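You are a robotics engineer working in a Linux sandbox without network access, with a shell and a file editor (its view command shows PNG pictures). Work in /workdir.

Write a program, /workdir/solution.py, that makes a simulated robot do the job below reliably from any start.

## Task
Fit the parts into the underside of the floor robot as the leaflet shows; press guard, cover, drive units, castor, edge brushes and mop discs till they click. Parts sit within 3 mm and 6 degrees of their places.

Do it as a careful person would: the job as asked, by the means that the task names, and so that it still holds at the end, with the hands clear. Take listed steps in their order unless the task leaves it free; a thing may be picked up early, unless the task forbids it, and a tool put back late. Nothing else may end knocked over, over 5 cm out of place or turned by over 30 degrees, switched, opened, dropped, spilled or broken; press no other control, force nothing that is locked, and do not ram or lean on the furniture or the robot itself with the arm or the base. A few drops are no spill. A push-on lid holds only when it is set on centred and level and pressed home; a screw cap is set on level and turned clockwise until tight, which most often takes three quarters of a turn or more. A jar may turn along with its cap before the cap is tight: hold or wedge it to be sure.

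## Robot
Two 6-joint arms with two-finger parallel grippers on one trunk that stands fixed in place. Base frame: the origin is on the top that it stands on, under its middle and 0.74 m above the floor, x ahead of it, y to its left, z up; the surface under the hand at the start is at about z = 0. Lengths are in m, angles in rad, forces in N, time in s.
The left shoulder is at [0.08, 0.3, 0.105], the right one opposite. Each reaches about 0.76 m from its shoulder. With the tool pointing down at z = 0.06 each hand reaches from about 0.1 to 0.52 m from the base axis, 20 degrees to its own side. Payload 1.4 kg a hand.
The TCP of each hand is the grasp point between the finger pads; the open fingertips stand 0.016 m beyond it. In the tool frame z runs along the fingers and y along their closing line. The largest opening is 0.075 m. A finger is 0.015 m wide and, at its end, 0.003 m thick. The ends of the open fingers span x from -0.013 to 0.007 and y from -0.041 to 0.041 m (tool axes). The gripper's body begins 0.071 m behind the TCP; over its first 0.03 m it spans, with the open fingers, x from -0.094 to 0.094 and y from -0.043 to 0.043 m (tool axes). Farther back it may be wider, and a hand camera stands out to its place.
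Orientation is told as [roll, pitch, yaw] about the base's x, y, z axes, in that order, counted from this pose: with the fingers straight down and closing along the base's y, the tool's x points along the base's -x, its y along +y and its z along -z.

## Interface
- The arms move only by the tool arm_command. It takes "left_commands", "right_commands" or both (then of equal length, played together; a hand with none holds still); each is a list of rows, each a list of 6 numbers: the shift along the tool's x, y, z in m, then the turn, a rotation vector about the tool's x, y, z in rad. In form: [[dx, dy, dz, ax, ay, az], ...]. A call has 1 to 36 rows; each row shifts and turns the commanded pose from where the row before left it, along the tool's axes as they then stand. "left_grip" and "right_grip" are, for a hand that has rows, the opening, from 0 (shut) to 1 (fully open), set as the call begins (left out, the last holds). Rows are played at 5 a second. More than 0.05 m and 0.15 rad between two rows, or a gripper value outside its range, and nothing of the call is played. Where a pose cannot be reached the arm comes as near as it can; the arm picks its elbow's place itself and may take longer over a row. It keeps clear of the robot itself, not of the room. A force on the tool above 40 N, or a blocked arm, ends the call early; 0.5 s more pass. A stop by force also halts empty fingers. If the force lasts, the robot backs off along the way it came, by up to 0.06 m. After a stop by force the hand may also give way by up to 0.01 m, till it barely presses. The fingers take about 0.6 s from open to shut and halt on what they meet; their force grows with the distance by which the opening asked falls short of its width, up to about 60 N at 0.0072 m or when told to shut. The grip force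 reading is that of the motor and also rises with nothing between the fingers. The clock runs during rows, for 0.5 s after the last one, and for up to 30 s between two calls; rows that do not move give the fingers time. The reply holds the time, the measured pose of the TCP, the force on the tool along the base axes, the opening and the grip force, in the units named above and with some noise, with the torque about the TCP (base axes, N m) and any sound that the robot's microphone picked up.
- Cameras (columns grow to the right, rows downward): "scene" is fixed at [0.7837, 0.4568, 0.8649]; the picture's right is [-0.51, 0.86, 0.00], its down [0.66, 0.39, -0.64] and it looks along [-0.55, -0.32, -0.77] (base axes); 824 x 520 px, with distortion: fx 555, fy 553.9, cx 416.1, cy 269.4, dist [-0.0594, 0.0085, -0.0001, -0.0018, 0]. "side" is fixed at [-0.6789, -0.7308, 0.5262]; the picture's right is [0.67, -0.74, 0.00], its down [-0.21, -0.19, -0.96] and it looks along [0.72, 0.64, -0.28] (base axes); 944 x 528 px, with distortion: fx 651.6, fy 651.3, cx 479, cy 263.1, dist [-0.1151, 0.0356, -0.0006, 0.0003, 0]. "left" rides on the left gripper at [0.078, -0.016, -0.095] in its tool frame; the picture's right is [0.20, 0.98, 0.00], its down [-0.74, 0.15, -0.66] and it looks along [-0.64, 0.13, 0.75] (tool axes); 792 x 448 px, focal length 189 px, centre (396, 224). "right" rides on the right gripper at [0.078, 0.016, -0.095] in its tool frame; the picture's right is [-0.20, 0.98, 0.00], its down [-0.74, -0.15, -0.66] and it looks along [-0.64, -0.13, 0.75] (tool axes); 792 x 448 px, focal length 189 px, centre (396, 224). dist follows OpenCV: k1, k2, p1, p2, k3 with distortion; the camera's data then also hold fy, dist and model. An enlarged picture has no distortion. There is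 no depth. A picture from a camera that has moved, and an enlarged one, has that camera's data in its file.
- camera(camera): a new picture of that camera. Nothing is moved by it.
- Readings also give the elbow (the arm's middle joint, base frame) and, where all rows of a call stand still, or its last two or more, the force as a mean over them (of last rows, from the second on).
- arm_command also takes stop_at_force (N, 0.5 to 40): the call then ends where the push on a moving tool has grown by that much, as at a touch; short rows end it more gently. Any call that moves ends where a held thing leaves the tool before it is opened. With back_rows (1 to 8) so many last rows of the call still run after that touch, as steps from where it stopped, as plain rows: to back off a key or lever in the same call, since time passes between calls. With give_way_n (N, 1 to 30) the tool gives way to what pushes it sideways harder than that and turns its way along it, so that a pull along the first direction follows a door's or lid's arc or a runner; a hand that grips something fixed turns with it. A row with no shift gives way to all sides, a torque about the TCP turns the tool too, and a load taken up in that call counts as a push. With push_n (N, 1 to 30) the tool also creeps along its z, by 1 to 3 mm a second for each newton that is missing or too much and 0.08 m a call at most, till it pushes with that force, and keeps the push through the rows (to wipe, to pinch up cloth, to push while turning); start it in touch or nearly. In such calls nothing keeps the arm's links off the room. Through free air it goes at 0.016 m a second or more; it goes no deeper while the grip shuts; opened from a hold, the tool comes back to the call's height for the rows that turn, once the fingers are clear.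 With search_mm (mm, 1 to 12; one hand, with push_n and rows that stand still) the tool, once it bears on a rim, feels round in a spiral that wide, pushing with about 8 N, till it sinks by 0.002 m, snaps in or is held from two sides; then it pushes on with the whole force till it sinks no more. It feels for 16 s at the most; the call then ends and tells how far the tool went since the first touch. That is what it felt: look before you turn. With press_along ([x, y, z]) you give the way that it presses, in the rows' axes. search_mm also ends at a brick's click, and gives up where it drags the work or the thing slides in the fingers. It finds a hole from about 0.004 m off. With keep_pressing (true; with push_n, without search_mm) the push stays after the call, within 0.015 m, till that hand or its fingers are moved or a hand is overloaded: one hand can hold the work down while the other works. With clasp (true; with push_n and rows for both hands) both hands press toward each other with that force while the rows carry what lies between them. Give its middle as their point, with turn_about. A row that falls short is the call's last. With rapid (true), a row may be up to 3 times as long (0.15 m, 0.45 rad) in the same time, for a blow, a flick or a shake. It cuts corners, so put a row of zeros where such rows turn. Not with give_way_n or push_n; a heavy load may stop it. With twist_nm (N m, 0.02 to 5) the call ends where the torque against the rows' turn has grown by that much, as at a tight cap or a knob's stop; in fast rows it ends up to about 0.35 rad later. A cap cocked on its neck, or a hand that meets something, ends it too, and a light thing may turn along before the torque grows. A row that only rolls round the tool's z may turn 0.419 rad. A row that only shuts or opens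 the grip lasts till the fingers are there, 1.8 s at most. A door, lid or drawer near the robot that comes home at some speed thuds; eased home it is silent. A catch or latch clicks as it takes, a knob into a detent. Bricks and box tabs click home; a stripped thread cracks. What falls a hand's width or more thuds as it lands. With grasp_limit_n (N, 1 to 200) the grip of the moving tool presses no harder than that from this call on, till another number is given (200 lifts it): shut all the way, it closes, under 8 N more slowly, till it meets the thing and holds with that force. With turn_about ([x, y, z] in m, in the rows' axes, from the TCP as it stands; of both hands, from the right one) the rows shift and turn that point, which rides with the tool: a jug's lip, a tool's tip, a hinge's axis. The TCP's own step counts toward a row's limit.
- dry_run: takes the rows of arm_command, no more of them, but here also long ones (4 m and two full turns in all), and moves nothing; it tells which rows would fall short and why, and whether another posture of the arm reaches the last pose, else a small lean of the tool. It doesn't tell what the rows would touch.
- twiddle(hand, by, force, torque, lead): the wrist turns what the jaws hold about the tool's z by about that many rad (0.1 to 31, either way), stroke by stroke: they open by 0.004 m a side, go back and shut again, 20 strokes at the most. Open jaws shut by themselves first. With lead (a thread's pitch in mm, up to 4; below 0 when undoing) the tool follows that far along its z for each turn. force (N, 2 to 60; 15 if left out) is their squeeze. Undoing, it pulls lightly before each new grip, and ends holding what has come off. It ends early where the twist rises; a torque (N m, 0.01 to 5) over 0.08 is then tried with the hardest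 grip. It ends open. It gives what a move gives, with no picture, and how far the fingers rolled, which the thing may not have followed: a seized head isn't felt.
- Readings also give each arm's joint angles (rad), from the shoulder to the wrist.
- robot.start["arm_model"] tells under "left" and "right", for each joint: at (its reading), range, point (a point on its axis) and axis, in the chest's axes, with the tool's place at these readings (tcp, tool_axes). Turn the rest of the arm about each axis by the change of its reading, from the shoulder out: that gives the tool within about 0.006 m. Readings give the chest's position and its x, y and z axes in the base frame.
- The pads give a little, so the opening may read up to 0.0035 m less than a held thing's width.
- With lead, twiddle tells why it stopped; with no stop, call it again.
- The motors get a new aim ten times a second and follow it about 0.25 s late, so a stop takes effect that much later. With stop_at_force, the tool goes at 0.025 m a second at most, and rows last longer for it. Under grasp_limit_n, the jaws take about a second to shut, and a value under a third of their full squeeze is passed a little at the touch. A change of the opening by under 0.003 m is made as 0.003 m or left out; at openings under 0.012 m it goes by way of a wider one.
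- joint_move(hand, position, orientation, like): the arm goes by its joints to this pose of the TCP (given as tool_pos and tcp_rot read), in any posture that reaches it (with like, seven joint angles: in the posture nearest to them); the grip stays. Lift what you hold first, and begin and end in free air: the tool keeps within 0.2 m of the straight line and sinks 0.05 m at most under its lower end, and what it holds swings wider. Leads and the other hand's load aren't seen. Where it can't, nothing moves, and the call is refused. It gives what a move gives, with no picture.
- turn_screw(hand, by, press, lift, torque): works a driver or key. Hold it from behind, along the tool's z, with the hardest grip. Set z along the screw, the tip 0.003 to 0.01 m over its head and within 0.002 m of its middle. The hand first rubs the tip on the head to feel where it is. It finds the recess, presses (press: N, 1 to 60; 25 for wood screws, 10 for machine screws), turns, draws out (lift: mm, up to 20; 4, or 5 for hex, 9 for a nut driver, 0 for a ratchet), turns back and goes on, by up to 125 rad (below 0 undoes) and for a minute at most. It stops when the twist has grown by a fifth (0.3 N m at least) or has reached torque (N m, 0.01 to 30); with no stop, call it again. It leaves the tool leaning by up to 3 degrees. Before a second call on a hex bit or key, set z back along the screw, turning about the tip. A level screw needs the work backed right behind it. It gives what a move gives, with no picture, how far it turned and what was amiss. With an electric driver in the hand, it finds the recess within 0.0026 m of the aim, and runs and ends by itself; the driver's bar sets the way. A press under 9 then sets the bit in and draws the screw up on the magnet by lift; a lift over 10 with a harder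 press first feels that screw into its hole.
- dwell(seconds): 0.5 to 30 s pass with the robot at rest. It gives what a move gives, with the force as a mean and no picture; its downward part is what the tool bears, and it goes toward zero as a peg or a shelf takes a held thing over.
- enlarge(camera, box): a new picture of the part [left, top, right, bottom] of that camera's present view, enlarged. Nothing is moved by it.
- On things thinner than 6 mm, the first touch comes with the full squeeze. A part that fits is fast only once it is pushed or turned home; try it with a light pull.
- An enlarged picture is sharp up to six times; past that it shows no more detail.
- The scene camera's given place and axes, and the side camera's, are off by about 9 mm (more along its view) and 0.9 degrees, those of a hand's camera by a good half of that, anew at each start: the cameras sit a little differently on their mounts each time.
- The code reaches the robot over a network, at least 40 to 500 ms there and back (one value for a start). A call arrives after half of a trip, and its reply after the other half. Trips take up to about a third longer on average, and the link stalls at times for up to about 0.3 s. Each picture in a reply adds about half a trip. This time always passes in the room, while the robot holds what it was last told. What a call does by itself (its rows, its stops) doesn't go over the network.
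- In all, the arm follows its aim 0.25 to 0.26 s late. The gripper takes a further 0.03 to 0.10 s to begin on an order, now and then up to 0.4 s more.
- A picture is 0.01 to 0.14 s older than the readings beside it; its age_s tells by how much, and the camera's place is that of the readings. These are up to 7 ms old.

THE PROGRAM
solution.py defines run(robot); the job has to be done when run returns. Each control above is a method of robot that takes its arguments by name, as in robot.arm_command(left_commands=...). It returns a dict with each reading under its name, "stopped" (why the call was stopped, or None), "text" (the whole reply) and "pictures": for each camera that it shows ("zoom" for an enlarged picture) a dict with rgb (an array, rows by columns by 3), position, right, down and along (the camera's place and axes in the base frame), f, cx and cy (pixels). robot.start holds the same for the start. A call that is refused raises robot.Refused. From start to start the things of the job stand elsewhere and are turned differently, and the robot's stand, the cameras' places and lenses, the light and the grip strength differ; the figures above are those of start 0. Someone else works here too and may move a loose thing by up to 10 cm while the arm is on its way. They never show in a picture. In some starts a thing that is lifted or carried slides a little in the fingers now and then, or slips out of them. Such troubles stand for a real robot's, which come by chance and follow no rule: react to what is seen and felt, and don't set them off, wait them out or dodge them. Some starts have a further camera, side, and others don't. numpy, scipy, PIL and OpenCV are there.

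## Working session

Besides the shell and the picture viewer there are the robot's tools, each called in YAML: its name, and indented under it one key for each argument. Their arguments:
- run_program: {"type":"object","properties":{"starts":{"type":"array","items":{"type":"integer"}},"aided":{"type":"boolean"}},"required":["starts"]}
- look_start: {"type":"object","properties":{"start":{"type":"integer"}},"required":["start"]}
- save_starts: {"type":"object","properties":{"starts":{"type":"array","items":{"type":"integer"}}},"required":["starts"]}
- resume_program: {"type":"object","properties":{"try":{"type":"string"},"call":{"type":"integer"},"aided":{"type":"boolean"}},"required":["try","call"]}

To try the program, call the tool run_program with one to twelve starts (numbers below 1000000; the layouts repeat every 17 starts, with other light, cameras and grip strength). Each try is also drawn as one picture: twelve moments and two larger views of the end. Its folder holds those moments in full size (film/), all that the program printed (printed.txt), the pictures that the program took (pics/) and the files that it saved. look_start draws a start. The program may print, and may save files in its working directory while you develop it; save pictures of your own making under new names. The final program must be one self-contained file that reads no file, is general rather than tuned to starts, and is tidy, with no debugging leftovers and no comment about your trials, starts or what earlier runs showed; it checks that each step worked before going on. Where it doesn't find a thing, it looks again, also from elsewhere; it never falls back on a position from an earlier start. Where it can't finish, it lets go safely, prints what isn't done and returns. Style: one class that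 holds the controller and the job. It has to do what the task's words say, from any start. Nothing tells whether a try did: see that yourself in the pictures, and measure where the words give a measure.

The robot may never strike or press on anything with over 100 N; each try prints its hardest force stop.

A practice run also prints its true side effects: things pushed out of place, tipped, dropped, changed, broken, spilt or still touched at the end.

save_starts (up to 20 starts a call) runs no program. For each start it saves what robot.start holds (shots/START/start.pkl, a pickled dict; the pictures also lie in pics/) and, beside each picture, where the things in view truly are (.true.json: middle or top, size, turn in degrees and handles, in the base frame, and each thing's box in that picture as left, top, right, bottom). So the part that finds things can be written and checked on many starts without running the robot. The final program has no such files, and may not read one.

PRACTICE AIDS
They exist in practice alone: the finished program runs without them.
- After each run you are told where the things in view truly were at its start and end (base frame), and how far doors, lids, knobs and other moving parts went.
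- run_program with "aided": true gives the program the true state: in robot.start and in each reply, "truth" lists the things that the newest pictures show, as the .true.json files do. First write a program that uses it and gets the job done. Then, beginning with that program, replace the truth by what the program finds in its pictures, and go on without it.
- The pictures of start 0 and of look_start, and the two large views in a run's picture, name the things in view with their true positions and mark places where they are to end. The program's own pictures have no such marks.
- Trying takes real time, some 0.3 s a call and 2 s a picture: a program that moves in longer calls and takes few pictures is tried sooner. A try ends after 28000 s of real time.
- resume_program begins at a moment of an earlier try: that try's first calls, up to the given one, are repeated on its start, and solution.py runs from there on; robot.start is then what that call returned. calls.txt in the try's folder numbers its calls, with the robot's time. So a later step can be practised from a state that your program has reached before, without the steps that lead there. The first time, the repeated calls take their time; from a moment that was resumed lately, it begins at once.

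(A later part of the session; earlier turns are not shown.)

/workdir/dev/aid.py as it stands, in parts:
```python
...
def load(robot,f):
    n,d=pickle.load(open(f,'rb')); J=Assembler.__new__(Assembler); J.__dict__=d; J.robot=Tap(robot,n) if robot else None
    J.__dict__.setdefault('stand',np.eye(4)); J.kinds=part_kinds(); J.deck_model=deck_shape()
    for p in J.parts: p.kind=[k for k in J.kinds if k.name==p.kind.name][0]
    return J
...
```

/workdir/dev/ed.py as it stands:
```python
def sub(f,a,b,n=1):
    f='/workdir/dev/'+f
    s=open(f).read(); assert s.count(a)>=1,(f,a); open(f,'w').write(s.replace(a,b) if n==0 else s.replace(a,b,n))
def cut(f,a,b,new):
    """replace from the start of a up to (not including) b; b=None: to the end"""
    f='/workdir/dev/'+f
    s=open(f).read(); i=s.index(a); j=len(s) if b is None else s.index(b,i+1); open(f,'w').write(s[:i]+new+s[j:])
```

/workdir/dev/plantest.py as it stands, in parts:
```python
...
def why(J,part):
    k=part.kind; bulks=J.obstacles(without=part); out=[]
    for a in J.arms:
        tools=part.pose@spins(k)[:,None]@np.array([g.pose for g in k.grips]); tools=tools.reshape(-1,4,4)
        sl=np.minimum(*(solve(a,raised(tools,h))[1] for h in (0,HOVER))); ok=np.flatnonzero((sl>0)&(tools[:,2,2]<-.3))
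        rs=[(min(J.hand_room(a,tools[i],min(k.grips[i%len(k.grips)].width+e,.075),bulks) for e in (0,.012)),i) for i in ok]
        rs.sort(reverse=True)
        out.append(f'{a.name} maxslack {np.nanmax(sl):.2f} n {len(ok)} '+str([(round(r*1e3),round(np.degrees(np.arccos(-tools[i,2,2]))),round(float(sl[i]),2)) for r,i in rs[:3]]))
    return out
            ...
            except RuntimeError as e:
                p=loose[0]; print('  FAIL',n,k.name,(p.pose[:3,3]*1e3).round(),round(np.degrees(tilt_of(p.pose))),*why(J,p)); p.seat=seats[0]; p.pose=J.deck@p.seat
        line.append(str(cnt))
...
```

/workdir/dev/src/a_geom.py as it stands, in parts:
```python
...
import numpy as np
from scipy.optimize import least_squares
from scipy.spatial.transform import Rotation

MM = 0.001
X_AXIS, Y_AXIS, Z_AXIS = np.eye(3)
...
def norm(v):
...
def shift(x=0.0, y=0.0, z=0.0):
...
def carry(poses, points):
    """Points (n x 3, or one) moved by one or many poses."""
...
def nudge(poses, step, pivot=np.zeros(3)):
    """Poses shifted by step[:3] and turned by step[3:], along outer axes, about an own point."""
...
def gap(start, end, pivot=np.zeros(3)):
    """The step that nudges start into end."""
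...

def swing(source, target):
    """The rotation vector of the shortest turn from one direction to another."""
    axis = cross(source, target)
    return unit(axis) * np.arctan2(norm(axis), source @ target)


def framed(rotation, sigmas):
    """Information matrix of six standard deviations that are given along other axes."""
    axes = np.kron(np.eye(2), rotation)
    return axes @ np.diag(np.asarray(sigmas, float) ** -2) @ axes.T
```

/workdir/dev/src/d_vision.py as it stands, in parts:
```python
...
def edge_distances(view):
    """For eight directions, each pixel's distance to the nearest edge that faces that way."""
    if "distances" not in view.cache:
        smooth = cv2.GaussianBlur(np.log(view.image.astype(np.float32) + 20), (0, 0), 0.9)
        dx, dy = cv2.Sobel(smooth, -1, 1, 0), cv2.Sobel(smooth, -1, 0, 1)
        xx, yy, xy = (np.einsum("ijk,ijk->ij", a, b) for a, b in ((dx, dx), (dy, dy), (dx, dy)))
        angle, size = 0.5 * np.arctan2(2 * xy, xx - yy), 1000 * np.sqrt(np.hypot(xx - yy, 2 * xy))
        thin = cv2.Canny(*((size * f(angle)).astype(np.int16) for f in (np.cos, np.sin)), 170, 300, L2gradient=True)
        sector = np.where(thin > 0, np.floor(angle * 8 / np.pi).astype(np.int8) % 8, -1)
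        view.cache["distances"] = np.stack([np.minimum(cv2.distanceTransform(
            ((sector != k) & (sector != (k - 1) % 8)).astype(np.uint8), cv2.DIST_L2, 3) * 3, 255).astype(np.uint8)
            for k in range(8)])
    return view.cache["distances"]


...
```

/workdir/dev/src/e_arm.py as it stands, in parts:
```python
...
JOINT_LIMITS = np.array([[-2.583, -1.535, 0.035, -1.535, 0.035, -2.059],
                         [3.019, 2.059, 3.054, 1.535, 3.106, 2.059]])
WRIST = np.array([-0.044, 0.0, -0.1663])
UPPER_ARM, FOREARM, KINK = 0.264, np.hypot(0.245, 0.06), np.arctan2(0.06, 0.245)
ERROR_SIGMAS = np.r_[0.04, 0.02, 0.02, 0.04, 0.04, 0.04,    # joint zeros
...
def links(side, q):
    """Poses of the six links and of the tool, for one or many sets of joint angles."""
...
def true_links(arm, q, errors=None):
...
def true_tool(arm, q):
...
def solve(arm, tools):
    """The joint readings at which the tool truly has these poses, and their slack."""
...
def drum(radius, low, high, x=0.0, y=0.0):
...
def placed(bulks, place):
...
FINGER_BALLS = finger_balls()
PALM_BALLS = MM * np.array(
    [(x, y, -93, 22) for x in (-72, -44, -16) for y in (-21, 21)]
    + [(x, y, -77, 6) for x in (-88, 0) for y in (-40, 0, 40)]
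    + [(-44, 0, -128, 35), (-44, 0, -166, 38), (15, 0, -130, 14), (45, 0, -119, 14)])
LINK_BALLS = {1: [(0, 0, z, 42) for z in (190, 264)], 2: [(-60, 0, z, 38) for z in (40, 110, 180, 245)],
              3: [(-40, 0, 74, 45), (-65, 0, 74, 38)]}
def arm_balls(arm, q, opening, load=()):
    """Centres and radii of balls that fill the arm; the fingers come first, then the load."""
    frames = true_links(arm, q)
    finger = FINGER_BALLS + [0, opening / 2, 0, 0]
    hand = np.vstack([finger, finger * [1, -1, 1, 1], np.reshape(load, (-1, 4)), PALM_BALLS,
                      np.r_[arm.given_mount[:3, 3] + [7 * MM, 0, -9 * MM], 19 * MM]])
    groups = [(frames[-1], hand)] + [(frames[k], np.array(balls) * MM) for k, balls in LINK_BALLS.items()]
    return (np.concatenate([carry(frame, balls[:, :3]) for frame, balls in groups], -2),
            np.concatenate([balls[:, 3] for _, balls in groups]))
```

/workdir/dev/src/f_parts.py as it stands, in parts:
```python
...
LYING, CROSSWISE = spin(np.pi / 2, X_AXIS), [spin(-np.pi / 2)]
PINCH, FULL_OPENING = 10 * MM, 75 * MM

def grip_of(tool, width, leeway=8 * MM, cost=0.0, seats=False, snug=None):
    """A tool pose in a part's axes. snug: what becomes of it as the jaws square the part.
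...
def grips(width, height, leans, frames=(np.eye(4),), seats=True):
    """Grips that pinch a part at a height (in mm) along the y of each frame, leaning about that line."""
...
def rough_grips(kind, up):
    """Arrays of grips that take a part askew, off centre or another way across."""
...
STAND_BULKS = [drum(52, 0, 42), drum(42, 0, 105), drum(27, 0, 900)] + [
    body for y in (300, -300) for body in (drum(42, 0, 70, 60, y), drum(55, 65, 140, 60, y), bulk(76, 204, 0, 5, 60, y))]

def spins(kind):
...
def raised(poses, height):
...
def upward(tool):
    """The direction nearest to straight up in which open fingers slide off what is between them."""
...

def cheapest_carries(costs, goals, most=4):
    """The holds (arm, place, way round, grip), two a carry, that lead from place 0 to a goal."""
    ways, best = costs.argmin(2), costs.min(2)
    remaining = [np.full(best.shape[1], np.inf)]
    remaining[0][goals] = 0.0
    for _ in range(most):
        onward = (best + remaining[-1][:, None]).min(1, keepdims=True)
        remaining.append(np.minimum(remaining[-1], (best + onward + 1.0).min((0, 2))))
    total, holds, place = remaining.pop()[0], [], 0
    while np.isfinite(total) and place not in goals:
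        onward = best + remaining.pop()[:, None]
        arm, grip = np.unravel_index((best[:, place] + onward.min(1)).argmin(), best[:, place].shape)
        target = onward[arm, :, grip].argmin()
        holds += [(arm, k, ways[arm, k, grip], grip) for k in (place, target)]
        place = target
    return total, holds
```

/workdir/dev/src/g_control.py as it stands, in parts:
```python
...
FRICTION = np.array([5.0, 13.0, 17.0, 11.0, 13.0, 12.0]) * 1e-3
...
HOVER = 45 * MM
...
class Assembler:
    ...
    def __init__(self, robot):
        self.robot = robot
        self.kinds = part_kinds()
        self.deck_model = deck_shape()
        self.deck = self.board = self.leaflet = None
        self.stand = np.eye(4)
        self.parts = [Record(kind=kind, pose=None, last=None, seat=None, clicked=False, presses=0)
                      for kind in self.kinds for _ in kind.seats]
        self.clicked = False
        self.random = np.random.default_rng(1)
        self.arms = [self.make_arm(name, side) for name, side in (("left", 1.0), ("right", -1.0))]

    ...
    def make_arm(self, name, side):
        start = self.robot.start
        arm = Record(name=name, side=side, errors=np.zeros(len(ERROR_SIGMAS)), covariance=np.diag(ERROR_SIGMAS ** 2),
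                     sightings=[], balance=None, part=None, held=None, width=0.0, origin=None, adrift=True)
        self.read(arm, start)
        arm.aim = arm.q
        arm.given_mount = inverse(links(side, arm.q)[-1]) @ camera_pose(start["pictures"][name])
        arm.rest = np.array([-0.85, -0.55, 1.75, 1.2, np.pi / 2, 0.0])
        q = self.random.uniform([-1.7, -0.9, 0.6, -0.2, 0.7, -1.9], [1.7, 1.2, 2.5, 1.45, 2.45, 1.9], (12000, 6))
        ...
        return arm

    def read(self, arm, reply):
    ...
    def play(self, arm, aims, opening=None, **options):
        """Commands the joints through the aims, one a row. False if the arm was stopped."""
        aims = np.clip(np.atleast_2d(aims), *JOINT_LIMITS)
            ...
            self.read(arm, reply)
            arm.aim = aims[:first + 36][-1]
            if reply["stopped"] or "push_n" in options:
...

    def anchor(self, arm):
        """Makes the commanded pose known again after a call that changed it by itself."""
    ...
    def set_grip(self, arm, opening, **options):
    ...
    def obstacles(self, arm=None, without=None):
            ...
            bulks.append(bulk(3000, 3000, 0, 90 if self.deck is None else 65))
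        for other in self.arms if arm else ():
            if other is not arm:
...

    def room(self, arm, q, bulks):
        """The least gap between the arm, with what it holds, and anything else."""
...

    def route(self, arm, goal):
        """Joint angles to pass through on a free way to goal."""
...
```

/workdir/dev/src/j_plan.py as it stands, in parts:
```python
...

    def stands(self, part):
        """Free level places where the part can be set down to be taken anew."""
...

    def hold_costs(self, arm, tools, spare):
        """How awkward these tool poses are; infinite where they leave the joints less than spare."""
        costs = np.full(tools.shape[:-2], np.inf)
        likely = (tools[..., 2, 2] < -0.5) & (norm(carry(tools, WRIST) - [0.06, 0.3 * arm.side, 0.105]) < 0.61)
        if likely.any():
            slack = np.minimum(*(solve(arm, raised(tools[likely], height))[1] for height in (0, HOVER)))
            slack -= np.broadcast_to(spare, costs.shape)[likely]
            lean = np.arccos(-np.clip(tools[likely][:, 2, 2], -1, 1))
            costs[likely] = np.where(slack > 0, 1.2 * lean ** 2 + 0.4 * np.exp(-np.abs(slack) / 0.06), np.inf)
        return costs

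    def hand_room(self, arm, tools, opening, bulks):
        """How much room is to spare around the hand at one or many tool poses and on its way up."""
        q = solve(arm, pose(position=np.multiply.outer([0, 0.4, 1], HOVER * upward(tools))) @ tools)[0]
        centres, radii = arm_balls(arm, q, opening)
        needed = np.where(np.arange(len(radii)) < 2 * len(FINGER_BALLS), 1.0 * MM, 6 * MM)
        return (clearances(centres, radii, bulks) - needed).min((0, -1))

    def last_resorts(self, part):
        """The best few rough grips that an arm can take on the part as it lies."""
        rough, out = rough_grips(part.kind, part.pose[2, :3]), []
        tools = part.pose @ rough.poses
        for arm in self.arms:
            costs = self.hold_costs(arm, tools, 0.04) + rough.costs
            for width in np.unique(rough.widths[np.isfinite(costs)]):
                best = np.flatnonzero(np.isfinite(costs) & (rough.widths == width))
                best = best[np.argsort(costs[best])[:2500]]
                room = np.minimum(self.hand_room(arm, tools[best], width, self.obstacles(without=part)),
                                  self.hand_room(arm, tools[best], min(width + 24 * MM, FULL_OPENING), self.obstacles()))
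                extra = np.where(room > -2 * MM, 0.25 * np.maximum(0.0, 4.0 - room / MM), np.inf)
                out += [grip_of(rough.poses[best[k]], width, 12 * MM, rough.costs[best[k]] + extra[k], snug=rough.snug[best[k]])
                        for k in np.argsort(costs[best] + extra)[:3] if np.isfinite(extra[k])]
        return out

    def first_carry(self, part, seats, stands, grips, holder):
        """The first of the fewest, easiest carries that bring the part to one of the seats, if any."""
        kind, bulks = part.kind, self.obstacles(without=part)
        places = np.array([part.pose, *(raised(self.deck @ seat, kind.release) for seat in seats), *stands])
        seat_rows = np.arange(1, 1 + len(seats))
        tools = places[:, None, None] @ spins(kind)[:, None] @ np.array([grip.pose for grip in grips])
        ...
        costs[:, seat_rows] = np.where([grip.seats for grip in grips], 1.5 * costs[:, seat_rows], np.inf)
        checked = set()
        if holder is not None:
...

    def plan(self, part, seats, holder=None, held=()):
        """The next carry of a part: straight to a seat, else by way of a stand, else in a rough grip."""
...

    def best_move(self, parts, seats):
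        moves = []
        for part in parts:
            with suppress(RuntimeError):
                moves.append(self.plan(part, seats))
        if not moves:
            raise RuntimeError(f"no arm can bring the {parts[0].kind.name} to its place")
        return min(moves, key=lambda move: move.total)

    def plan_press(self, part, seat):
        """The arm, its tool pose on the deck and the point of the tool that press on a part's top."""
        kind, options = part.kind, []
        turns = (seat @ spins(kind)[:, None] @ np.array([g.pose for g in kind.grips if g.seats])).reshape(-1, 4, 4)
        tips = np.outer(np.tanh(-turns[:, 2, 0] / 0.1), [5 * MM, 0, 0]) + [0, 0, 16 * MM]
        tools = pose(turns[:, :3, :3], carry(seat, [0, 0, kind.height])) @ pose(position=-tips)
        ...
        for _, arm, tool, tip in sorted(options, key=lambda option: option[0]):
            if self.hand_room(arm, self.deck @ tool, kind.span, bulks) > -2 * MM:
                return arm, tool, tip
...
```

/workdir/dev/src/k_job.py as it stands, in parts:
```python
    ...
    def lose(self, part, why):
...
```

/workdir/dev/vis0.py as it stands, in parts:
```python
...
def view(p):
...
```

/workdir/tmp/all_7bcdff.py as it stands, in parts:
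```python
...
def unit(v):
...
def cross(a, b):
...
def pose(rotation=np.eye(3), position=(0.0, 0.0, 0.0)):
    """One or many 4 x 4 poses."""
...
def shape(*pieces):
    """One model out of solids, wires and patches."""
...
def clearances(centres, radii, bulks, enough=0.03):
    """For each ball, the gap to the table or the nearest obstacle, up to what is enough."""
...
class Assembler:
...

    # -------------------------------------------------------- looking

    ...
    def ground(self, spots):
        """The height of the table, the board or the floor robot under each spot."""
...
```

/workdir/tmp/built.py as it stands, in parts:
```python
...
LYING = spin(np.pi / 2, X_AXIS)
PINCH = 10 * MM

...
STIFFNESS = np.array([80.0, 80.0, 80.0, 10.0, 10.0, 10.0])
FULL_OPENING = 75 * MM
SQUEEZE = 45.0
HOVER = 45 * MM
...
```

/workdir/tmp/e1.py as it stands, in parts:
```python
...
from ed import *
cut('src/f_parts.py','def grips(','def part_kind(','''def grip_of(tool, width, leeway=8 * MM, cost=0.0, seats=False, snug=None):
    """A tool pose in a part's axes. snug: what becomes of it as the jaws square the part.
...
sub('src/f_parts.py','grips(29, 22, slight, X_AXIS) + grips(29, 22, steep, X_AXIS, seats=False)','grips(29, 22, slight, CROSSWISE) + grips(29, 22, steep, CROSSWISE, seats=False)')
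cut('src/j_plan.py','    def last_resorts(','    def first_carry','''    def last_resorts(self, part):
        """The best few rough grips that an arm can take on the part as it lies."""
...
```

```bash
cd /workdir && grep -h "stopped in" runs/02[1-5]*/log.txt | sed 's/.*stopped in/stopped in/' | cut -c1-330 | sort | uniq -c | sort -rn | head -8
cd dev && cat > e.py <<'E'
from ed import *
sub('src/a_geom.py','from scipy.optimize import least_squares\n','from scipy.optimize import least_squares\nfrom scipy.sparse.csgraph import dijkstra\n')
cut('src/a_geom.py','def swing(','def framed(','')
# edge distances overflow
cut('src/d_vision.py','        view.cache["distances"] = np.stack(','    return view.cache["distances"]','''        away = [cv2.distanceTransform(((sector != k) & (sector != (k - 1) % 8)).astype(np.uint8), cv2.DIST_L2, 3)
                for k in range(8)]
        view.cache["distances"] = (3 * np.minimum(away, 85)).astype(np.uint8)
''')
sub('src/f_parts.py','drum(55, 65, 140, 60, y)','drum(55, 65, 155, 60, y)')
sub('src/e_arm.py','''            np.concatenate([balls[:, 3] for _, balls in groups]))
''','''            np.concatenate([balls[:, 3] for _, balls in groups]))


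def arm_bulks(arm, q):
    """The arm as obstacles for the other one, which the robot keeps well away from it."""
    centres, radii = arm_balls(arm, q, FULL_OPENING)
    centres = np.vstack([centres, carry(true_links(arm, q)[1], np.outer((0.06, 0.125), Z_AXIS))])
    return [placed([drum(r + 18, -r - 18, r + 18)], shift(*centre))[0]
            for centre, r in zip(centres, np.r_[radii / MM, 42, 42]) if r > 12]
''')
sub('src/e_arm.py','UPPER_ARM, FOREARM, KINK =','FULL_OPENING = 75 * MM\nUPPER_ARM, FOREARM, KINK =')
sub('src/f_parts.py','PINCH, FULL_OPENING = 10 * MM, 75 * MM','PINCH = 10 * MM')
f='src/g_control.py'
sub(f,'''        self.clicked = False
        self.random''','''        self.clicked = False
        self.venture, self.mishaps = None, []
        self.random''')
sub(f,'origin=None, adrift=True)','origin=None,\n                     adrift=True, stopped=None)')
sub(f,'arm.rest = np.array([-0.85, -0.55, 1.75, 1.2, np.pi / 2, 0.0])','arm.rest = np.array([-0.85, -0.35, 1.6, 1.25, np.pi / 2, 0.0])')
sub(f,'False if the arm was stopped."""','False if the arm was stopped or fell short."""')
cut(f,'            arm.aim = aims[:first + 36][-1]','    def anchor','''            arm.aim, arm.stopped = aims[:first + 36][-1], reply["stopped"]
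            if arm.stopped or "out of reach" in reply["text"]:
                arm.aim, arm.adrift = arm.q, True
                return False
        return True

''')
cut(f,'        for other in self.arms if arm else ():','    def room','''        if arm:
            bulks += arm_bulks(self.other(arm), self.other(arm).q)
        return bulks

    def other(self, arm):
        return self.arms[arm is self.arms[0]]

''')
cut(f,'    def route(','    # -------------------------------------------------------- looking','''    def waypoints(self, arm, ends):
        """Postures above and around both ends of a way, and some high ones between them."""
        steps = self.random.normal(np.r_[0.07 * Z_AXIS, 0, 0, 0], [0.035] * 3 + [0.2] * 3, (24, 6))
        steps[:3] = np.outer((0.03, 0.07, 0.12), np.r_[Z_AXIS, 0, 0, 0])
        near = solve(arm, nudge(true_tool(arm, ends)[:, None], steps))[0].reshape(-1, 6)
        high = arm.postures[links(arm.side, arm.postures)[-1][:, 2, 3] > 0.2]
        detours = high[np.argsort(norm(high - ends[0]) + norm(high - ends[1]))[:60:5]]
        return np.vstack([np.clip(near, *(JOINT_LIMITS + [[0.05], [-0.05]])), detours])

    def route(self, arm, goal):
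        """Joint angles to pass through on a short way to goal that keeps well clear of everything."""
        bulks, ends = self.obstacles(arm, arm.part), np.array([arm.q, goal])
        spots, allowed = true_tool(arm, ends)[:, :3, 3], self.room(arm, ends, bulks) - 3 * MM

        def tolls(q):
            away, room = norm(true_tool(arm, q)[:, None, :3, 3] - spots), self.room(arm, q, bulks)
            wanted = np.minimum((allowed + 0.25 * away).min(1), 24 * MM)
            least = np.minimum((allowed + 0.02 * away).min(1), 6 * MM)
            return np.where(room < least, np.inf, 0.2 * np.maximum(wanted - room, 0) / MM)

        nodes = np.vstack([ends, self.waypoints(arm, ends)])
        lengths = norm((nodes[:, None] - nodes) * [2, 2, 2, 1, 1, 0.5]) + 0.15
        costs, checked = lengths + np.maximum.outer(*[tolls(nodes)] * 2), np.eye(len(nodes), dtype=bool)
        for left in range(250, -1, -1):
            following = dijkstra(np.where(checked | bool(left), costs, np.inf), indices=1, return_predecessors=True)[1]
            if following[0] < 0:
                break
            path = [0]
            while path[-1] != 1:
                path.append(following[path[-1]])
            legs = [(a, b) for a, b in zip(path, path[1:]) if not checked[a, b]]
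            if not legs:
                return nodes[path[1:]]
            for a, b in legs:
                q = np.linspace(nodes[a], nodes[b], 4 + int(norm(nodes[b] - nodes[a]) / 0.05))
                costs[a, b] = costs[b, a] = lengths[a, b] + tolls(q).max()
                checked[a, b] = checked[b, a] = True
        raise RuntimeError(f"the {arm.name} arm has no free way")

    def sweep(self, arm, goal):
        """Turns the joints smoothly to these angles. False if the arm fell short of them."""
        if arm.adrift and self.room(arm, arm.q, self.obstacles(arm, arm.part)) > 8 * MM:
            self.anchor(arm)
        tools = links(arm.side, np.linspace(arm.q, goal, 9))[-1]
        steps = gap(tools[:-1], tools[1:])
        count = int(8 * max(norm(steps[:, :3]).max() / 0.028, norm(steps[:, 3:]).max() / 0.085)) + 2
        shares = np.sin(np.r_[1:count + 1, count] / count * np.pi / 2) ** 2
        lead = 0.8 * FRICTION * np.tanh((goal - arm.q) / 0.01)
        self.play(arm, arm.q + np.outer(shares, goal - arm.q) + lead)
        if arm.stopped:
            raise RuntimeError(f"the {arm.name} arm was stopped on its way")
        if np.abs(arm.q - goal).max() < 0.08:
            return True
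        arm.adrift = True
        return False

    def travel(self, arm, goal, opening=None):
        """Goes by a free way to these joint angles."""
        goal = np.clip(goal, *JOINT_LIMITS)
        if not any(all(self.sweep(arm, node) for node in self.route(arm, goal)) for _ in range(3)):
            raise RuntimeError(f"the {arm.name} arm does not get where it should")
        if opening is not None and abs(opening - arm.opening) > 2 * MM:
            self.set_grip(arm, opening)

    def take_over(self, arm):
        """Sends the other arm out of the way."""
        other = self.other(arm)
        if norm(other.q - other.rest) > 0.15:
            self.travel(other, other.rest)

''')
E
python e.py; python chk.py; cat > t.py <<'E'
from aid import *
for r in ([-0.85, -0.55, 1.75, 1.2, np.pi / 2, 0.0],[-0.85, -0.35, 1.6, 1.25, np.pi / 2, 0.0],[-0.85, -0.35, 1.6, 1.35, np.pi / 2, 0.0]):
    print([ (f[:3,3]*1e3).round() for f in links(1,np.array(r))])
E
python t.py
```

```text
      1 stopped in row 4 (right hand): the force on the tool passed its limit at 40 N (the readings are from after the stop); the commanded pose is now the measured one stops so far: 1, the hardest at 40 N
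      1 stopped in row 3 (left hand): the force on the tool passed its limit at 40 N (the readings are from after the stop); the commanded pose is now the measured one stops so far: 1, the hardest at 40 N
      1 stopped in row 11 (left hand): the held thing left the tool; the commanded pose is now the measured one 
      1 stopped in row 10 (right hand): the held thing left the tool; the commanded pose is now the measured one 
unknown attrs set() unused {'misfit', 'section', 'dijkstra', 'Assembler'} lines 1798 long 24
[array([ 60., 300.,   0.]), array([ 73., 315., 105.]), array([-18., 211., 330.]), array([118., 367., 475.]), array([151., 404., 420.]), array([151., 404., 420.]), array([204., 464., 268.])]
[array([ 60., 300.,   0.]), array([ 73., 315., 105.]), array([ 13., 247., 353.]), array([154., 407., 487.]), array([184., 441., 428.]), array([184., 441., 428.]), array([226., 489., 268.])]
[array([ 60., 300.,   0.]), array([ 73., 315., 105.]), array([ 13., 247., 353.]), array([154., 407., 487.]), array([180., 436., 424.]), array([180., 436., 424.]), array([211., 472., 259.])]Traceback (most recent call last):
  File "/workdir/dev/e.py", line 46, in <module>
    cut(f,'    def route(','    # -------------------------------------------------------- looking','''    def waypoints(self, arm, ends):
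    ~~~^^^^^^^^^^^^^^^^^^^^^^^^^^^^^^^^^^^^^^^^^^^^^^^^^^^^^^^^^^^^^^^^^^^^^^^^^^^^^^^^^^^^^^^^^^^^^^^^^^^^^^^^^^^^^^^^^^^^^^^^^^^^^^^^^^^
            """Postures above and around both ends of a way, and some high ones between them."""
            ^^^^^^^^^^^^^^^^^^^^^^^^^^^^^^^^^^^^^^^^^^^^^^^^^^^^^^^^^^^^^^^^^^^^^^^^^^^^^^^^^^^^
    ...<67 lines>...
    
    
    ''')
    ^^^^
  File "/workdir/dev/ed.py", line 7, in cut
    s=open(f).read(); i=s.index(a); j=len(s) if b is None else s.index(b,i+1); open(f,'w').write(s[:i]+new+s[j:])
                                                               ~~~~~~~^^^^^^^
ValueError: substring not found
```

```bash
cd /workdir/dev && python - <<'E'
s=open('e.py').read()
i=s.index("cut(f,'    def route('")
s="from ed import *\nf='src/g_control.py'\n"+s[i:].replace("'    # -------------------------------------------------------- looking'","None").replace("other.rest)\n\n'''","other.rest)\n'''")
exec(s)
E
python chk.py; tail -5 src/g_control.py; head -3 src/h_look.py
```

```text
unknown attrs set() unused {'misfit', 'Assembler', 'section'} lines 1818 long 24
    def take_over(self, arm):
        """Sends the other arm out of the way."""
        other = self.other(arm)
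        if norm(other.q - other.rest) > 0.15:
            self.travel(other, other.rest)

    # -------------------------------------------------------- looking
```

```bash
cd /workdir && sed -n '/^139 /,/^159 /p' runs/025_start124/log.txt | cut -c1-170; grep -l "passed its limit" runs/025*/log.txt; grep -B14 -A6 "passed its limit" runs/025_start12[0356]/log.txt runs/025_start135/log.txt -h | cut -c1-170
```

```text
139 arm_command right_commands=24 z 241.2 F [1.5, 1.3, 1.9] op 0.075 0.1  
140 arm_command right_commands=16 z 69.6 F [-2.8, -2.4, -0.6] op 0.075 0.1  
141 arm_command right_commands=4 right_grip=0.627 z 69.7 F [-2.2, -1.5, -0.5] op 0.0469 0.1  
142 enlarge camera=right box=[  0   0 413 234]  
    part q 0.49 c 0.52 e 0.68 s 0.52 n 162 [ 5.8 -1.   4.2  1.   0.5 -0.6]
143 enlarge camera=right box=[  0   0 448 253]  
    part q 0.52 c 0.55 e 0.70 s 0.53 n 164 [ 5.8  1.1  4.3 -0.1  0.2 -1. ]
144 arm_command right_commands=17 z 57.2 F [-2.8, -2.9, -1.9] op 0.0469 0.2  
145 arm_command right_commands=3 z 57.3 F [0.2, -0.4, -0.2] op 0.0469 0.1  
146 arm_command right_commands=3 z 57.2 F [0.8, -1.0, -0.8] op 0.0469 0.1  
147 arm_command right_commands=3 z 57.1 F [-0.6, 0.3, 0.4] op 0.0469 0.1  
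148 arm_command right_commands=3 z 57.0 F [0.6, 0.8, 0.2] op 0.0469 0.1  
149 arm_command right_commands=3 z 56.8 F [-0.4, -0.5, 0.3] op 0.0469 0.0  
150 enlarge camera=right box=[  0   0 437 247]  
    part q 0.46 c 0.46 e 0.68 s 0.48 n 190 [-0.3 -1.  -0.6  1.3  0.2  0.6]
151 enlarge camera=right box=[  0   0 451 255]  
    part q 0.43 c 0.45 e 0.63 s 0.48 n 190 [-0.1 -0.8 -0.9  1.5  0.2  0.6]
152 arm_command right_commands=15 z 33.2 F [-0.2, -0.1, 0.1] op 0.0469 0.1 stopped in row 4 (right hand): the force on the tool passed its limit at 40 N (the readings are
153 arm_command right_commands=5 z 58.1 F [-1.2, -0.4, -1.3] op 0.0469 0.1  stops so far: 1, the hardest at 40 N
154 arm_command right_commands=3 z 76.2 F [-3.3, -2.3, -1.1] op 0.0469 0.1  stops so far: 1, the hardest at 40 N
155 arm_command right_commands=3 z 70.7 F [-4.8, -2.5, -0.7] op 0.0469 0.0  stops so far: 1, the hardest at 40 N
156 arm_command right_commands=3 z 66.5 F [0.4, 0.1, 0.5] op 0.0469 0.1  stops so far: 1, the hardest at 40 N
157 arm_command right_commands=3 z 67.1 F [-2.0, -1.3, -0.6] op 0.0469 0.1  stops so far: 1, the hardest at 40 N
158 enlarge camera=right box=[140   0 569 243]  
    part q 0.10 c 0.08 e 0.35 s 0.17 n 279 [ 1.3 -1.1 -1.5  0.2  0.3  0.2]
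159 enlarge camera=right box=[130   0 571 250]  
runs/025_start124/log.txt
runs/025_start125/log.txt
1278 enlarge camera=left box=[297 186 488 295]  
    part q 0.49 c 0.27 e 0.94 s 0.60 n 116 [-0.2 -0.1 -1.   0.8  1.   0.2]
>> 1278 TROUBLE no arm can bring the mop disc to its place
checkpoint c1278 1278
1279 arm_command left_commands=4 left_grip=0.0 z 52.7 F [-0.8, 2.0, -1.5] op 0.0525 39.4  
1280 arm_command left_commands=4 z 44.9 F [-0.4, 2.2, 0.9] op 0.0524 39.5  
1281 enlarge camera=left box=[297 186 488 294]  
    part q 0.49 c 0.27 e 0.93 s 0.61 n 120 [-0.6 -0.1  0.3 -1.1  3.8 -0.5]
1282 arm_command left_commands=7 z 43.2 F [-1.0, 1.9, 5.9] op 0.0522 37.5  
1283 arm_command left_commands=3 z 44.5 F [-0.6, 3.9, 6.7] op 0.0522 37.8  
1284 arm_command left_commands=3 z 44.3 F [0.3, 3.0, 4.6] op 0.0522 37.4  
1285 arm_command left_commands=3 z 44.2 F [-0.2, 2.6, 6.0] op 0.0522 37.3  
1286 arm_command left_commands=5 z 43.1 F [-2.8, -0.3, 7.4] op 0.052 37.1  
1287 arm_command left_commands=4 left_grip=0.813 z 43.9 F [0.1, 0.9, 1.1] op 0.0611 0.0  
1288 arm_command left_commands=10 z 40.6 F [0.5, 1.5, -0.4] op 0.0611 0.1 stopped in row 3 (left hand): the force on the tool passed its limit at 40 N (the readings are f
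1289 arm_command left_commands=4 z 65.1 F [-0.8, 0.6, -0.9] op 0.0611 0.0  stops so far: 1, the hardest at 40 N
1290 arm_command left_commands=36 z 215.2 F [2.1, -0.5, 1.5] op 0.0611 0.0  stops so far: 1, the hardest at 40 N
1291 arm_command left_commands=16 z 257.6 F [0.9, -0.2, 1.0] op 0.0611 0.0  stops so far: 1, the hardest at 40 N
1292 joint_move hand=left z 257.5 F [0.5, -0.3, 0.6] op 0.0611 0.0  stops so far: 1, the hardest at 40 N
1293 arm_command left_commands=4 left_grip=1.0 z 257.4 F [0.1, 0.1, 0.2] op 0.075 0.0  stops so far: 1, the hardest at 40 N
1294 enlarge camera=left box=[314   0 742 242]  
```

```bash
cd /workdir/dev && cat > e.py <<'E'
from ed import *
f='src/j_plan.py'
sub(f,'''    def stands(self, part):''','''    def rested(self, part):
        """The pose of a loose part, put right by what it lies on."""
        model, place = part.kind.model, part.pose
        levels = self.ground(carry(place, part.kind.corners))
        if np.ptp(levels) == 0:
            up = place[:3, :3] @ unit(place[2, :3] * (np.abs(place[2, :3]) > 0.14))
            place = nudge(place, np.r_[0, 0, 0, cross(up, Z_AXIS)], model.centre)
        sinks = carry(place, model.corners)[:, 2].min() - levels
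        sink = sinks[np.abs(sinks).argmin()]
        return raised(place, -sink) if abs(sink) < 7 * MM else part.pose

    def stands(self, part):''')
cut(f,'    def hold_costs(','    def first_carry(','''    def hold_costs(self, arm, tools, spare):
        """How awkward these tool poses are; infinite where they leave the joints less than spare."""
        costs = np.full(tools.shape[:-2], np.inf)
        likely = (tools[..., 2, 2] < -0.5) & (norm(carry(tools, WRIST) - [0.06, 0.3 * arm.side, 0.105]) < 0.61)
        if likely.any():
            tools = tools[likely]
            slack = np.minimum(*(solve(arm, raised(tools, height))[1] for height in (0, HOVER)))
            slack -= np.broadcast_to(spare, costs.shape)[likely]
            lean = np.arccos(-np.clip(tools[:, 2, 2], -1, 1))
            costs[likely] = np.where(slack > 0, 1.2 * lean ** 2 + 0.4 * np.exp(-np.abs(slack) / 0.06), np.inf)
            for tool in (tool for hand, tool in self.mishaps if hand is arm):
                costs[likely] += 0.7 * np.exp(-np.sum(((tools - tool) * [2.5, 2.5, 2.5, 30]) ** 2, (1, 2)))
        return costs

    def cramp(self, arm, tools, opening, bulks, wanted=2.0):
        """What the lack of room costs at these tool poses and on the way up. wanted: room (mm) for the fingers."""
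        q = solve(arm, pose(position=np.multiply.outer([0, 0.4, 1], HOVER * upward(tools))) @ tools)[0]
        bulks = bulks + arm_bulks(self.other(arm), self.other(arm).rest)
        gaps = clearances(*arm_balls(arm, q, opening), bulks, 16 * MM).min(0) / MM
        fingers, body = (part.min(-1) for part in np.split(gaps, [2 * len(FINGER_BALLS)], -1))
        costs = 0.3 * np.maximum(0.0, wanted - fingers) + 0.05 * (16 - body)
        return np.where(np.minimum(fingers + 1, body - 4) > -self.daring, costs, np.inf)

    def last_resorts(self, part):
        """The best few rough grips that an arm can take on the part as it lies."""
        rough, out = rough_grips(part.kind, part.pose[2, :3]), []
        tools = part.pose @ rough.poses
        for arm in self.arms:
            costs = self.hold_costs(arm, tools, 0.04) + rough.costs
            for width in np.unique(rough.widths[np.isfinite(costs)]):
                best = np.flatnonzero(np.isfinite(costs) & (rough.widths == width))
                best = best[np.argsort(costs[best])[:2500]]
                extra = np.maximum(self.cramp(arm, tools[best], width, self.obstacles(without=part), 5.0),
                                   self.cramp(arm, tools[best], min(width + 24 * MM, FULL_OPENING), self.obstacles(), 5.0))
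                out += [grip_of(rough.poses[index], width, 12 * MM, rough.costs[index] + extra[k], snug=rough.snug[index])
                        for k in np.argsort(costs[best] + extra)[:3] if np.isfinite(extra[k]) for index in [best[k]]]
        return out

''')
cut(f,'        checked = set()','    def plan(self','''        checked = np.zeros(len(places), bool)
        if holder is not None:
            costs[:, 0], checked[0] = np.inf, True
            costs[int(holder is self.arms[1]), 0, 0, -1] = 0.0
        for left in range(60, -1, -1):
            total, holds = cheapest_carries(np.where(checked[:, None, None] | bool(left), costs, np.inf), seat_rows)
            fresh = {place for _, place, _, _ in holds if not checked[place]}
            if not fresh:
                break
            checked[list(fresh)] = True
            for place, (number, arm), (column, grip) in product(fresh, enumerate(self.arms), enumerate(grips)):
                ways = np.flatnonzero(np.isfinite(costs[number, place, :, column]))
                wide = min(grip.width + 6 * MM, FULL_OPENING) if place in seat_rows else grip.opening - 4 * MM
                if len(ways):
                    costs[number, place, ways, column] += np.maximum(*(
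                        self.cramp(arm, tools[place, ways, column], width, bulks) for width in (grip.width, wide)))
        if not holds:
            return None
        take, put = holds[:2]
        return Record(part=part, arm=self.arms[take[0]], grip=grips[take[3]], total=total,
                      start=part.pose @ spins(kind)[take[2]], way=spins(kind)[put[2]], stand=places[put[1]],
                      seat=seats[put[1] - 1] if put[1] in seat_rows else None)

''')
cut(f,'    def best_move(','    def plan_press','''    def best_move(self, parts, seats):
        """The easiest next carry of any of the parts, if need be with less room to spare."""
        for part in parts:
            part.pose = self.rested(part)
        for self.daring in (0.0, 2.0, 4.0):
            moves = []
            for part in parts:
                with suppress(RuntimeError):
                    moves.append(self.plan(part, seats))
            if moves:
                return min(moves, key=lambda move: move.total)
        self.lose(parts[0], "cannot be brought to its place as it lies")

''')
sub(f,'self.hand_room(arm, self.deck @ tool, kind.span, bulks) > -2 * MM','np.isfinite(self.cramp(arm, self.deck @ tool, kind.span, bulks))')
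sub('src/g_control.py','self.venture, self.mishaps = None, []','self.venture, self.mishaps, self.daring = None, [], 0.0')
sub('aid.py',"J.__dict__.setdefault('stand',np.eye(4));","J.__dict__.setdefault('stand',np.eye(4)); J.__dict__.setdefault('mishaps',[]); J.__dict__.setdefault('daring',0.0); J.__dict__.setdefault('venture',None); [a.__dict__.setdefault('stopped',None) for a in J.arms];")
sub('plantest.py',"min(J.hand_room(a,tools[i],min(k.grips[i%len(k.grips)].width+e,.075),bulks) for e in (0,.012))","-min(9,max(J.cramp(a,tools[i],min(k.grips[i%len(k.grips)].width+e,.075),bulks) for e in (0,.012)))/1e3")
sub('plantest.py',"p=loose[0]; print","p=loose[0]; p.pose=p.last if p.pose is None else p.pose; print")
E
python e.py; python chk.py; (python plantest.py 0 1 2 3 4 5 6 7 8 > ../tmp/p1.txt 2>&1 &  python plantest.py 9 10 11 12 13 14 15 16 > ../tmp/p2.txt 2>&1; wait); cat ../tmp/p1.txt ../tmp/p2.txt
```

```text
unknown attrs set() unused {'section', 'misfit', 'Assembler'} lines 1839 long 23
Still running in the background as job /tmp/bash_jobs.1000/4bb910a0e01d (pid 7106).
```

```bash
cd /workdir/dev; cat ../tmp/p1.txt ../tmp/p2.txt; ls /tmp/bash_jobs.1000/4bb910a0e01d; ps aux | grep plantest | head -3; python chk.py
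```

```text
0 1 1 1 1 4 2 1 1 2 2 51 s
  rough 1 brush roller left w 33 [  0.2  -0.6   4.   15.6 -15.6 177.8] 1.3 tooltilt 7 to [120. -80.   0.   0.   0. 100.]
  FAIL 1 castor [ 289. -413.   26.] 90 left maxslack 0.02 n 0 [] right maxslack 0.52 n 19 [(0, 15, 0.33), (0, 15, 0.37), (0, 20, 0.51)]
1 2 1 1 1 4 0 1 1 2 2 184 s
  FAIL 2 castor [ 304. -497.   14.] 90 left maxslack -0.12 n 0 [] right maxslack 0.52 n 18 [(0, 15, 0.35), (0, 15, 0.22), (0, 20, 0.45)]
2 1 1 1 1 4 0 1 1 2 2 172 s
  FAIL 3 castor [ 466. -122.   26.] 90 left maxslack 0.20 n 1 [(-9, 62, 0.1)] right maxslack 0.53 n 13 [(0, 15, 0.14), (0, 20, 0.19), (0, 25, 0.3)]
3 2 1 1 1 3 0 1 1 2 2 160 s
  rough 4 battery cover left w 46 [  0.    0.    1.    3.9  10.5 -12.4] 3.0 tooltilt 11 to [360. 360.  12.   0.   0. 100.]
4 1 1 1 2 4 2 1 1 2 3 71 s
  FAIL 5 castor [ 611. -547.   14.] 90 left maxslack -0.12 n 0 [] right maxslack 0.42 n 14 [(-1, 30, 0.1), (-9, 62, 0.33), (-9, 60, 0.25)]
5 1 1 1 1 4 0 1 1 2 2 134 s
9 1 1 1 1 4 3 1 1 2 2 66 s
10 1 1 1 1 4 2 1 1 2 2 63 s
  rough 11 brush roller left w 33 [  -0.2   -0.4    4.    45.8   14.9 -170.8] 1.3 tooltilt 27 to [450. 440.  12.   0.   0.  80.]
11 2 1 1 1 3 3 1 1 2 2 31 s
  FAIL 12 castor [ 513. -579.   26.] 90 left maxslack -0.12 n 0 [] right maxslack 0.55 n 46 [(0, 25, 0.08), (0, 20, 0.07), (0, 25, 0.07)]
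12 2 1 1 1 4 0 1 1 2 2 174 s
  FAIL 13 castor [ 487. -145.   26.] 90 left maxslack 0.46 n 37 [(-2, 48, 0.16), (-9, 67, 0.22), (-9, 69, 0.27)] right maxslack 0.58 n 78 [(0, 15, 0.11), (0, 0, 0.05), (0, 20, 0.19)]
13 1 1 1 1 6 0 1 1 2 2 192 s
14 1 1 1 1 3 2 1 1 2 2 20 s
15 1 1 1 1 5 2 1 1 2 2 24 s
  rough 16 brush roller left w 33 [   0.2    0.2    1.   -45.8  -14.9 -170.8] 1.2 tooltilt 18 to [120. 120.   0.   0.   0.  60.]
  rough 16 drive unit right w 52 [  -1.     0.     4.2  121.8   21.5 -111.6] 1.1 tooltilt 21 to [ 236.2 -480.    26.4 -127.3    0.   127.3]
  FAIL 16 castor [ 364. -526.   26.] 90 left maxslack -0.12 n 0 [] right maxslack 0.58 n 25 [(0, 15, 0.33), (0, 20, 0.16), (0, 0, 0.03)]
16 2 1 1 1 6 0 1 1 2 2 249 s
pid
stderr
stdout
waiter
agent     7391  0.0  0.0   4320  2604 ?        S    08:25   0:00 grep plantest
unknown attrs set() unused {'Assembler', 'misfit', 'section'} lines 1839 long 23
```

```bash
kill -- -$(cat /tmp/bash_jobs.1000/4bb910a0e01d/pid) 2>/dev/null; cd /workdir/dev && cat > e.py <<'E'
from ed import *
cut('src/f_parts.py','def cheapest_carries(',None,'''def carrying(costs, ends):
    """The least cost of the carries that link the given places with each place, and with each grip of each arm.

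    costs: of each hold, by arm, place, way round and grip. Each hold costs a half on top of that.
    """
    lying = np.where(np.isin(np.arange(costs.shape[1]), ends), 0.0, np.inf)[:, None, None]
    best = costs.min(2, keepdims=True) + 0.5
    for _ in range(6):
        held = (best + lying).min(1, keepdims=True)
        lying = np.minimum(lying, (best + held).min((0, 3))[..., None])
    return lying, held
''')
cut('src/e_arm.py','    finger = FINGER_BALLS + [0, opening','    return (np.concatenate','''    jaw = pose(position=np.multiply.outer(opening / 2, Y_AXIS))
    hand = np.vstack([np.reshape(load, (-1, 4)), PALM_BALLS,
                      np.r_[arm.given_mount[:3, 3] + [7 * MM, 0, -9 * MM], 19 * MM]])
    groups = [(frames[-1] @ np.diag([1, side, 1, 1]) @ jaw, FINGER_BALLS) for side in (1, -1)]
    groups += [(frames[-1], hand)] + [(frames[k], np.array(balls) * MM) for k, balls in LINK_BALLS.items()]
''')
f='src/j_plan.py'
cut(f,'    def cramp(','        fingers, body =','''    def cramp(self, arm, tools, openings, bulks, wanted=2.0):
        """What the lack of room costs at tool poses and on the way up; infinite where the hand does not fit.

        openings: the least and the widest for each pose. wanted: the room (mm) that the fingers should have.
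        """
        q = solve(arm, pose(position=np.multiply.outer([0, 0, 0.4, 1], HOVER * upward(tools))) @ tools)[0]
        bulks = bulks + arm_bulks(self.other(arm), self.other(arm).rest)
        balls = arm_balls(arm, q, np.reshape(openings, (2, -1))[[0, 1, 1, 0]])
        gaps = clearances(*balls, bulks, 16 * MM).min(0) / MM
''')
cut(f,'                extra = np.maximum(self.cramp','    def plan(self','''                wide = min(width + 24 * MM, FULL_OPENING)
                extra = np.maximum(self.cramp(arm, tools[best], (width, width), self.obstacles(without=part), 5.0),
                                   self.cramp(arm, tools[best], (wide, wide), self.obstacles(), 5.0))
                for k in np.argsort(costs[best] + extra)[:min(3, np.isfinite(extra).sum())]:
                    cost = rough.costs[best[k]] + extra[k]
                    out.append(grip_of(rough.poses[best[k]], width, 12 * MM, cost, snug=rough.snug[best[k]]))
        return out

    def first_carry(self, part, seats, stands, grips, holder):
        """The first of the fewest, easiest carries that bring the part to one of the seats, if any."""
        kind, bulks = part.kind, self.obstacles(without=part)
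        places = np.array([part.pose, *(raised(self.deck @ seat, kind.release) for seat in seats), *stands])
        seat_rows = np.arange(1, 1 + len(seats))
        holds = spins(kind)[:, None] @ np.array([grip.pose for grip in grips])
        spare = np.where(np.arange(len(places)) > len(seats), 0.08, 0.03)
        costs = np.concatenate([[self.hold_costs(arm, places[some, None, None] @ holds, spare[some, None, None])
                                 for arm in self.arms]
                                for some in np.array_split(np.arange(len(places)), len(places) // 200 + 1)], 1)
        costs += [grip.cost for grip in grips]
        costs[:, seat_rows] = np.where([grip.seats for grip in grips], 1.5 * costs[:, seat_rows], np.inf)
        openings = np.tile([(grip.width, grip.opening - 4 * MM) for grip in grips], (len(places), 1, 1))
        openings[seat_rows, :, 1] = np.minimum(openings[seat_rows, :, 0] + 6 * MM, FULL_OPENING)
        checked, batch = np.zeros(costs.shape, bool), 40
        if holder is not None:
            costs[:, 0], checked[:, 0] = np.inf, True
            costs[int(holder is self.arms[1]), 0, 0, -1] = 0.0
        while True:
            (lain, held), (to_lie, to_hold) = carrying(costs, [0]), carrying(costs, seat_rows)
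            totals = costs + 0.5 + np.minimum(lain + to_hold, held + to_lie)
            if np.isinf(totals.min()):
                return None
            if checked[totals < totals.min() + 1e-6].all():
                break
            for number, arm in enumerate(self.arms):
                fresh = np.flatnonzero(~checked[number] & (totals[number] < totals.min() + batch / 400))
                fresh = fresh[np.argsort(totals[number].flat[fresh])[:batch]]
                place, way, grip = np.unravel_index(fresh, costs.shape[1:])
                if len(fresh):
                    checked[number, place, way, grip] = True
                    costs[number, place, way, grip] += self.cramp(
                        arm, places[place] @ holds[way, grip], openings[place, grip].T, bulks)
            batch = min(2 * batch, 2000)
        number, taken, grip = np.unravel_index((costs + to_hold)[:, 0].argmin(), costs[:, 0].shape)
        place, way = np.unravel_index((costs + to_lie)[number, :, :, grip].argmin(), costs.shape[1:3])
        return Record(part=part, arm=self.arms[number], grip=grips[grip], total=totals.min(),
                      start=part.pose @ spins(kind)[taken], way=spins(kind)[way], stand=places[place],
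                      seat=seats[place - 1] if place in seat_rows else None)

''')
sub(f,'np.isfinite(self.cramp(arm, self.deck @ tool, kind.span, bulks))','np.isfinite(self.cramp(arm, self.deck @ tool[None], (kind.span, kind.span), bulks)[0])')
sub('plantest.py',"max(J.cramp(a,tools[i],min(k.grips[i%len(k.grips)].width+e,.075),bulks) for e in (0,.012))","J.cramp(a,tools[i][None],[min(k.grips[i%len(k.grips)].width+e,.075) for e in (0,.012)],bulks)[0]")
E
python e.py; python chk.py; (timeout 500 python plantest.py 0 1 2 3 4 5 6 7 8 > ../tmp/p1.txt 2>&1 &  timeout 500 python plantest.py 9 10 11 12 13 14 15 16 > ../tmp/p2.txt 2>&1; wait); cat ../tmp/p1.txt ../tmp/p2.txt
```

```text
unknown attrs set() unused {'Assembler', 'section', 'misfit'} lines 1849 long 21
0 1 1 1 1 4 2 1 1 2 2 5 s
  rough 1 brush roller left w 33 [  0.2  -0.6   4.   15.6 -15.6 177.8] 1.3 tooltilt 7 to [120. -80.   0.   0.   0. 100.]
1 2 1 1 1 4 3 1 1 2 2 8 s
2 1 1 1 1 4 3 1 1 2 2 4 s
3 2 1 1 1 3 3 1 1 2 2 5 s
  rough 4 battery cover left w 46 [  0.    0.    1.    3.9  10.5 -12.4] 3.0 tooltilt 11 to [360. 360.  12.   0.   0. 100.]
4 1 1 1 2 4 2 1 1 2 3 7 s
  rough 5 castor right w 46 [   0.     1.     0.9 -102.4   47.7   93.8] 1.1 tooltilt 40 to [198.6  20.2  26.3  29.6 110.4 110.4]
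5 1 1 1 1 4 3 1 1 2 2 7 s
  rough 6 brush roller left w 33 [  -0.3   -0.5    4.    15.6   15.6 -177.8] 1.3 tooltilt 7 to [120. 120.   0.   0.   0.  80.]
6 2 1 1 1 6 3 1 1 2 2 9 s
  rough 7 filter right w 59 [  0.2   0.3   0.9 -15.7 -15.7 -89. ] 1.0 tooltilt 9 to [120. -80.   0.   0.   0. 120.]
7 2 1 1 1 5 3 1 2 2 2 10 s
8 2 1 1 1 6 3 1 1 2 2 9 s
9 1 1 1 1 4 2 1 1 2 2 6 s
10 1 1 1 1 4 2 1 1 2 2 5 s
  rough 11 brush roller left w 33 [  -0.2   -0.4    4.    45.8   14.9 -170.8] 1.3 tooltilt 27 to [450. 440.  12.   0.   0.  80.]
11 2 1 1 1 3 3 1 1 2 2 7 s
12 2 1 1 1 4 3 1 1 2 2 14 s
13 1 1 1 1 6 2 1 1 2 2 9 s
14 1 1 1 1 3 2 1 1 2 2 3 s
15 1 1 1 1 5 2 1 1 2 2 5 s
  rough 16 brush roller left w 33 [   0.2    0.2    1.   -45.8  -14.9 -170.8] 1.2 tooltilt 18 to [120. 120.   0.   0.   0.  60.]
  rough 16 drive unit right w 52 [  -1.     0.     4.2  121.8   21.5 -111.6] 1.1 tooltilt 21 to [ 236.2 -480.    26.4 -127.3    0.   127.3]
16 2 1 1 1 6 3 1 1 2 2 18 s
```

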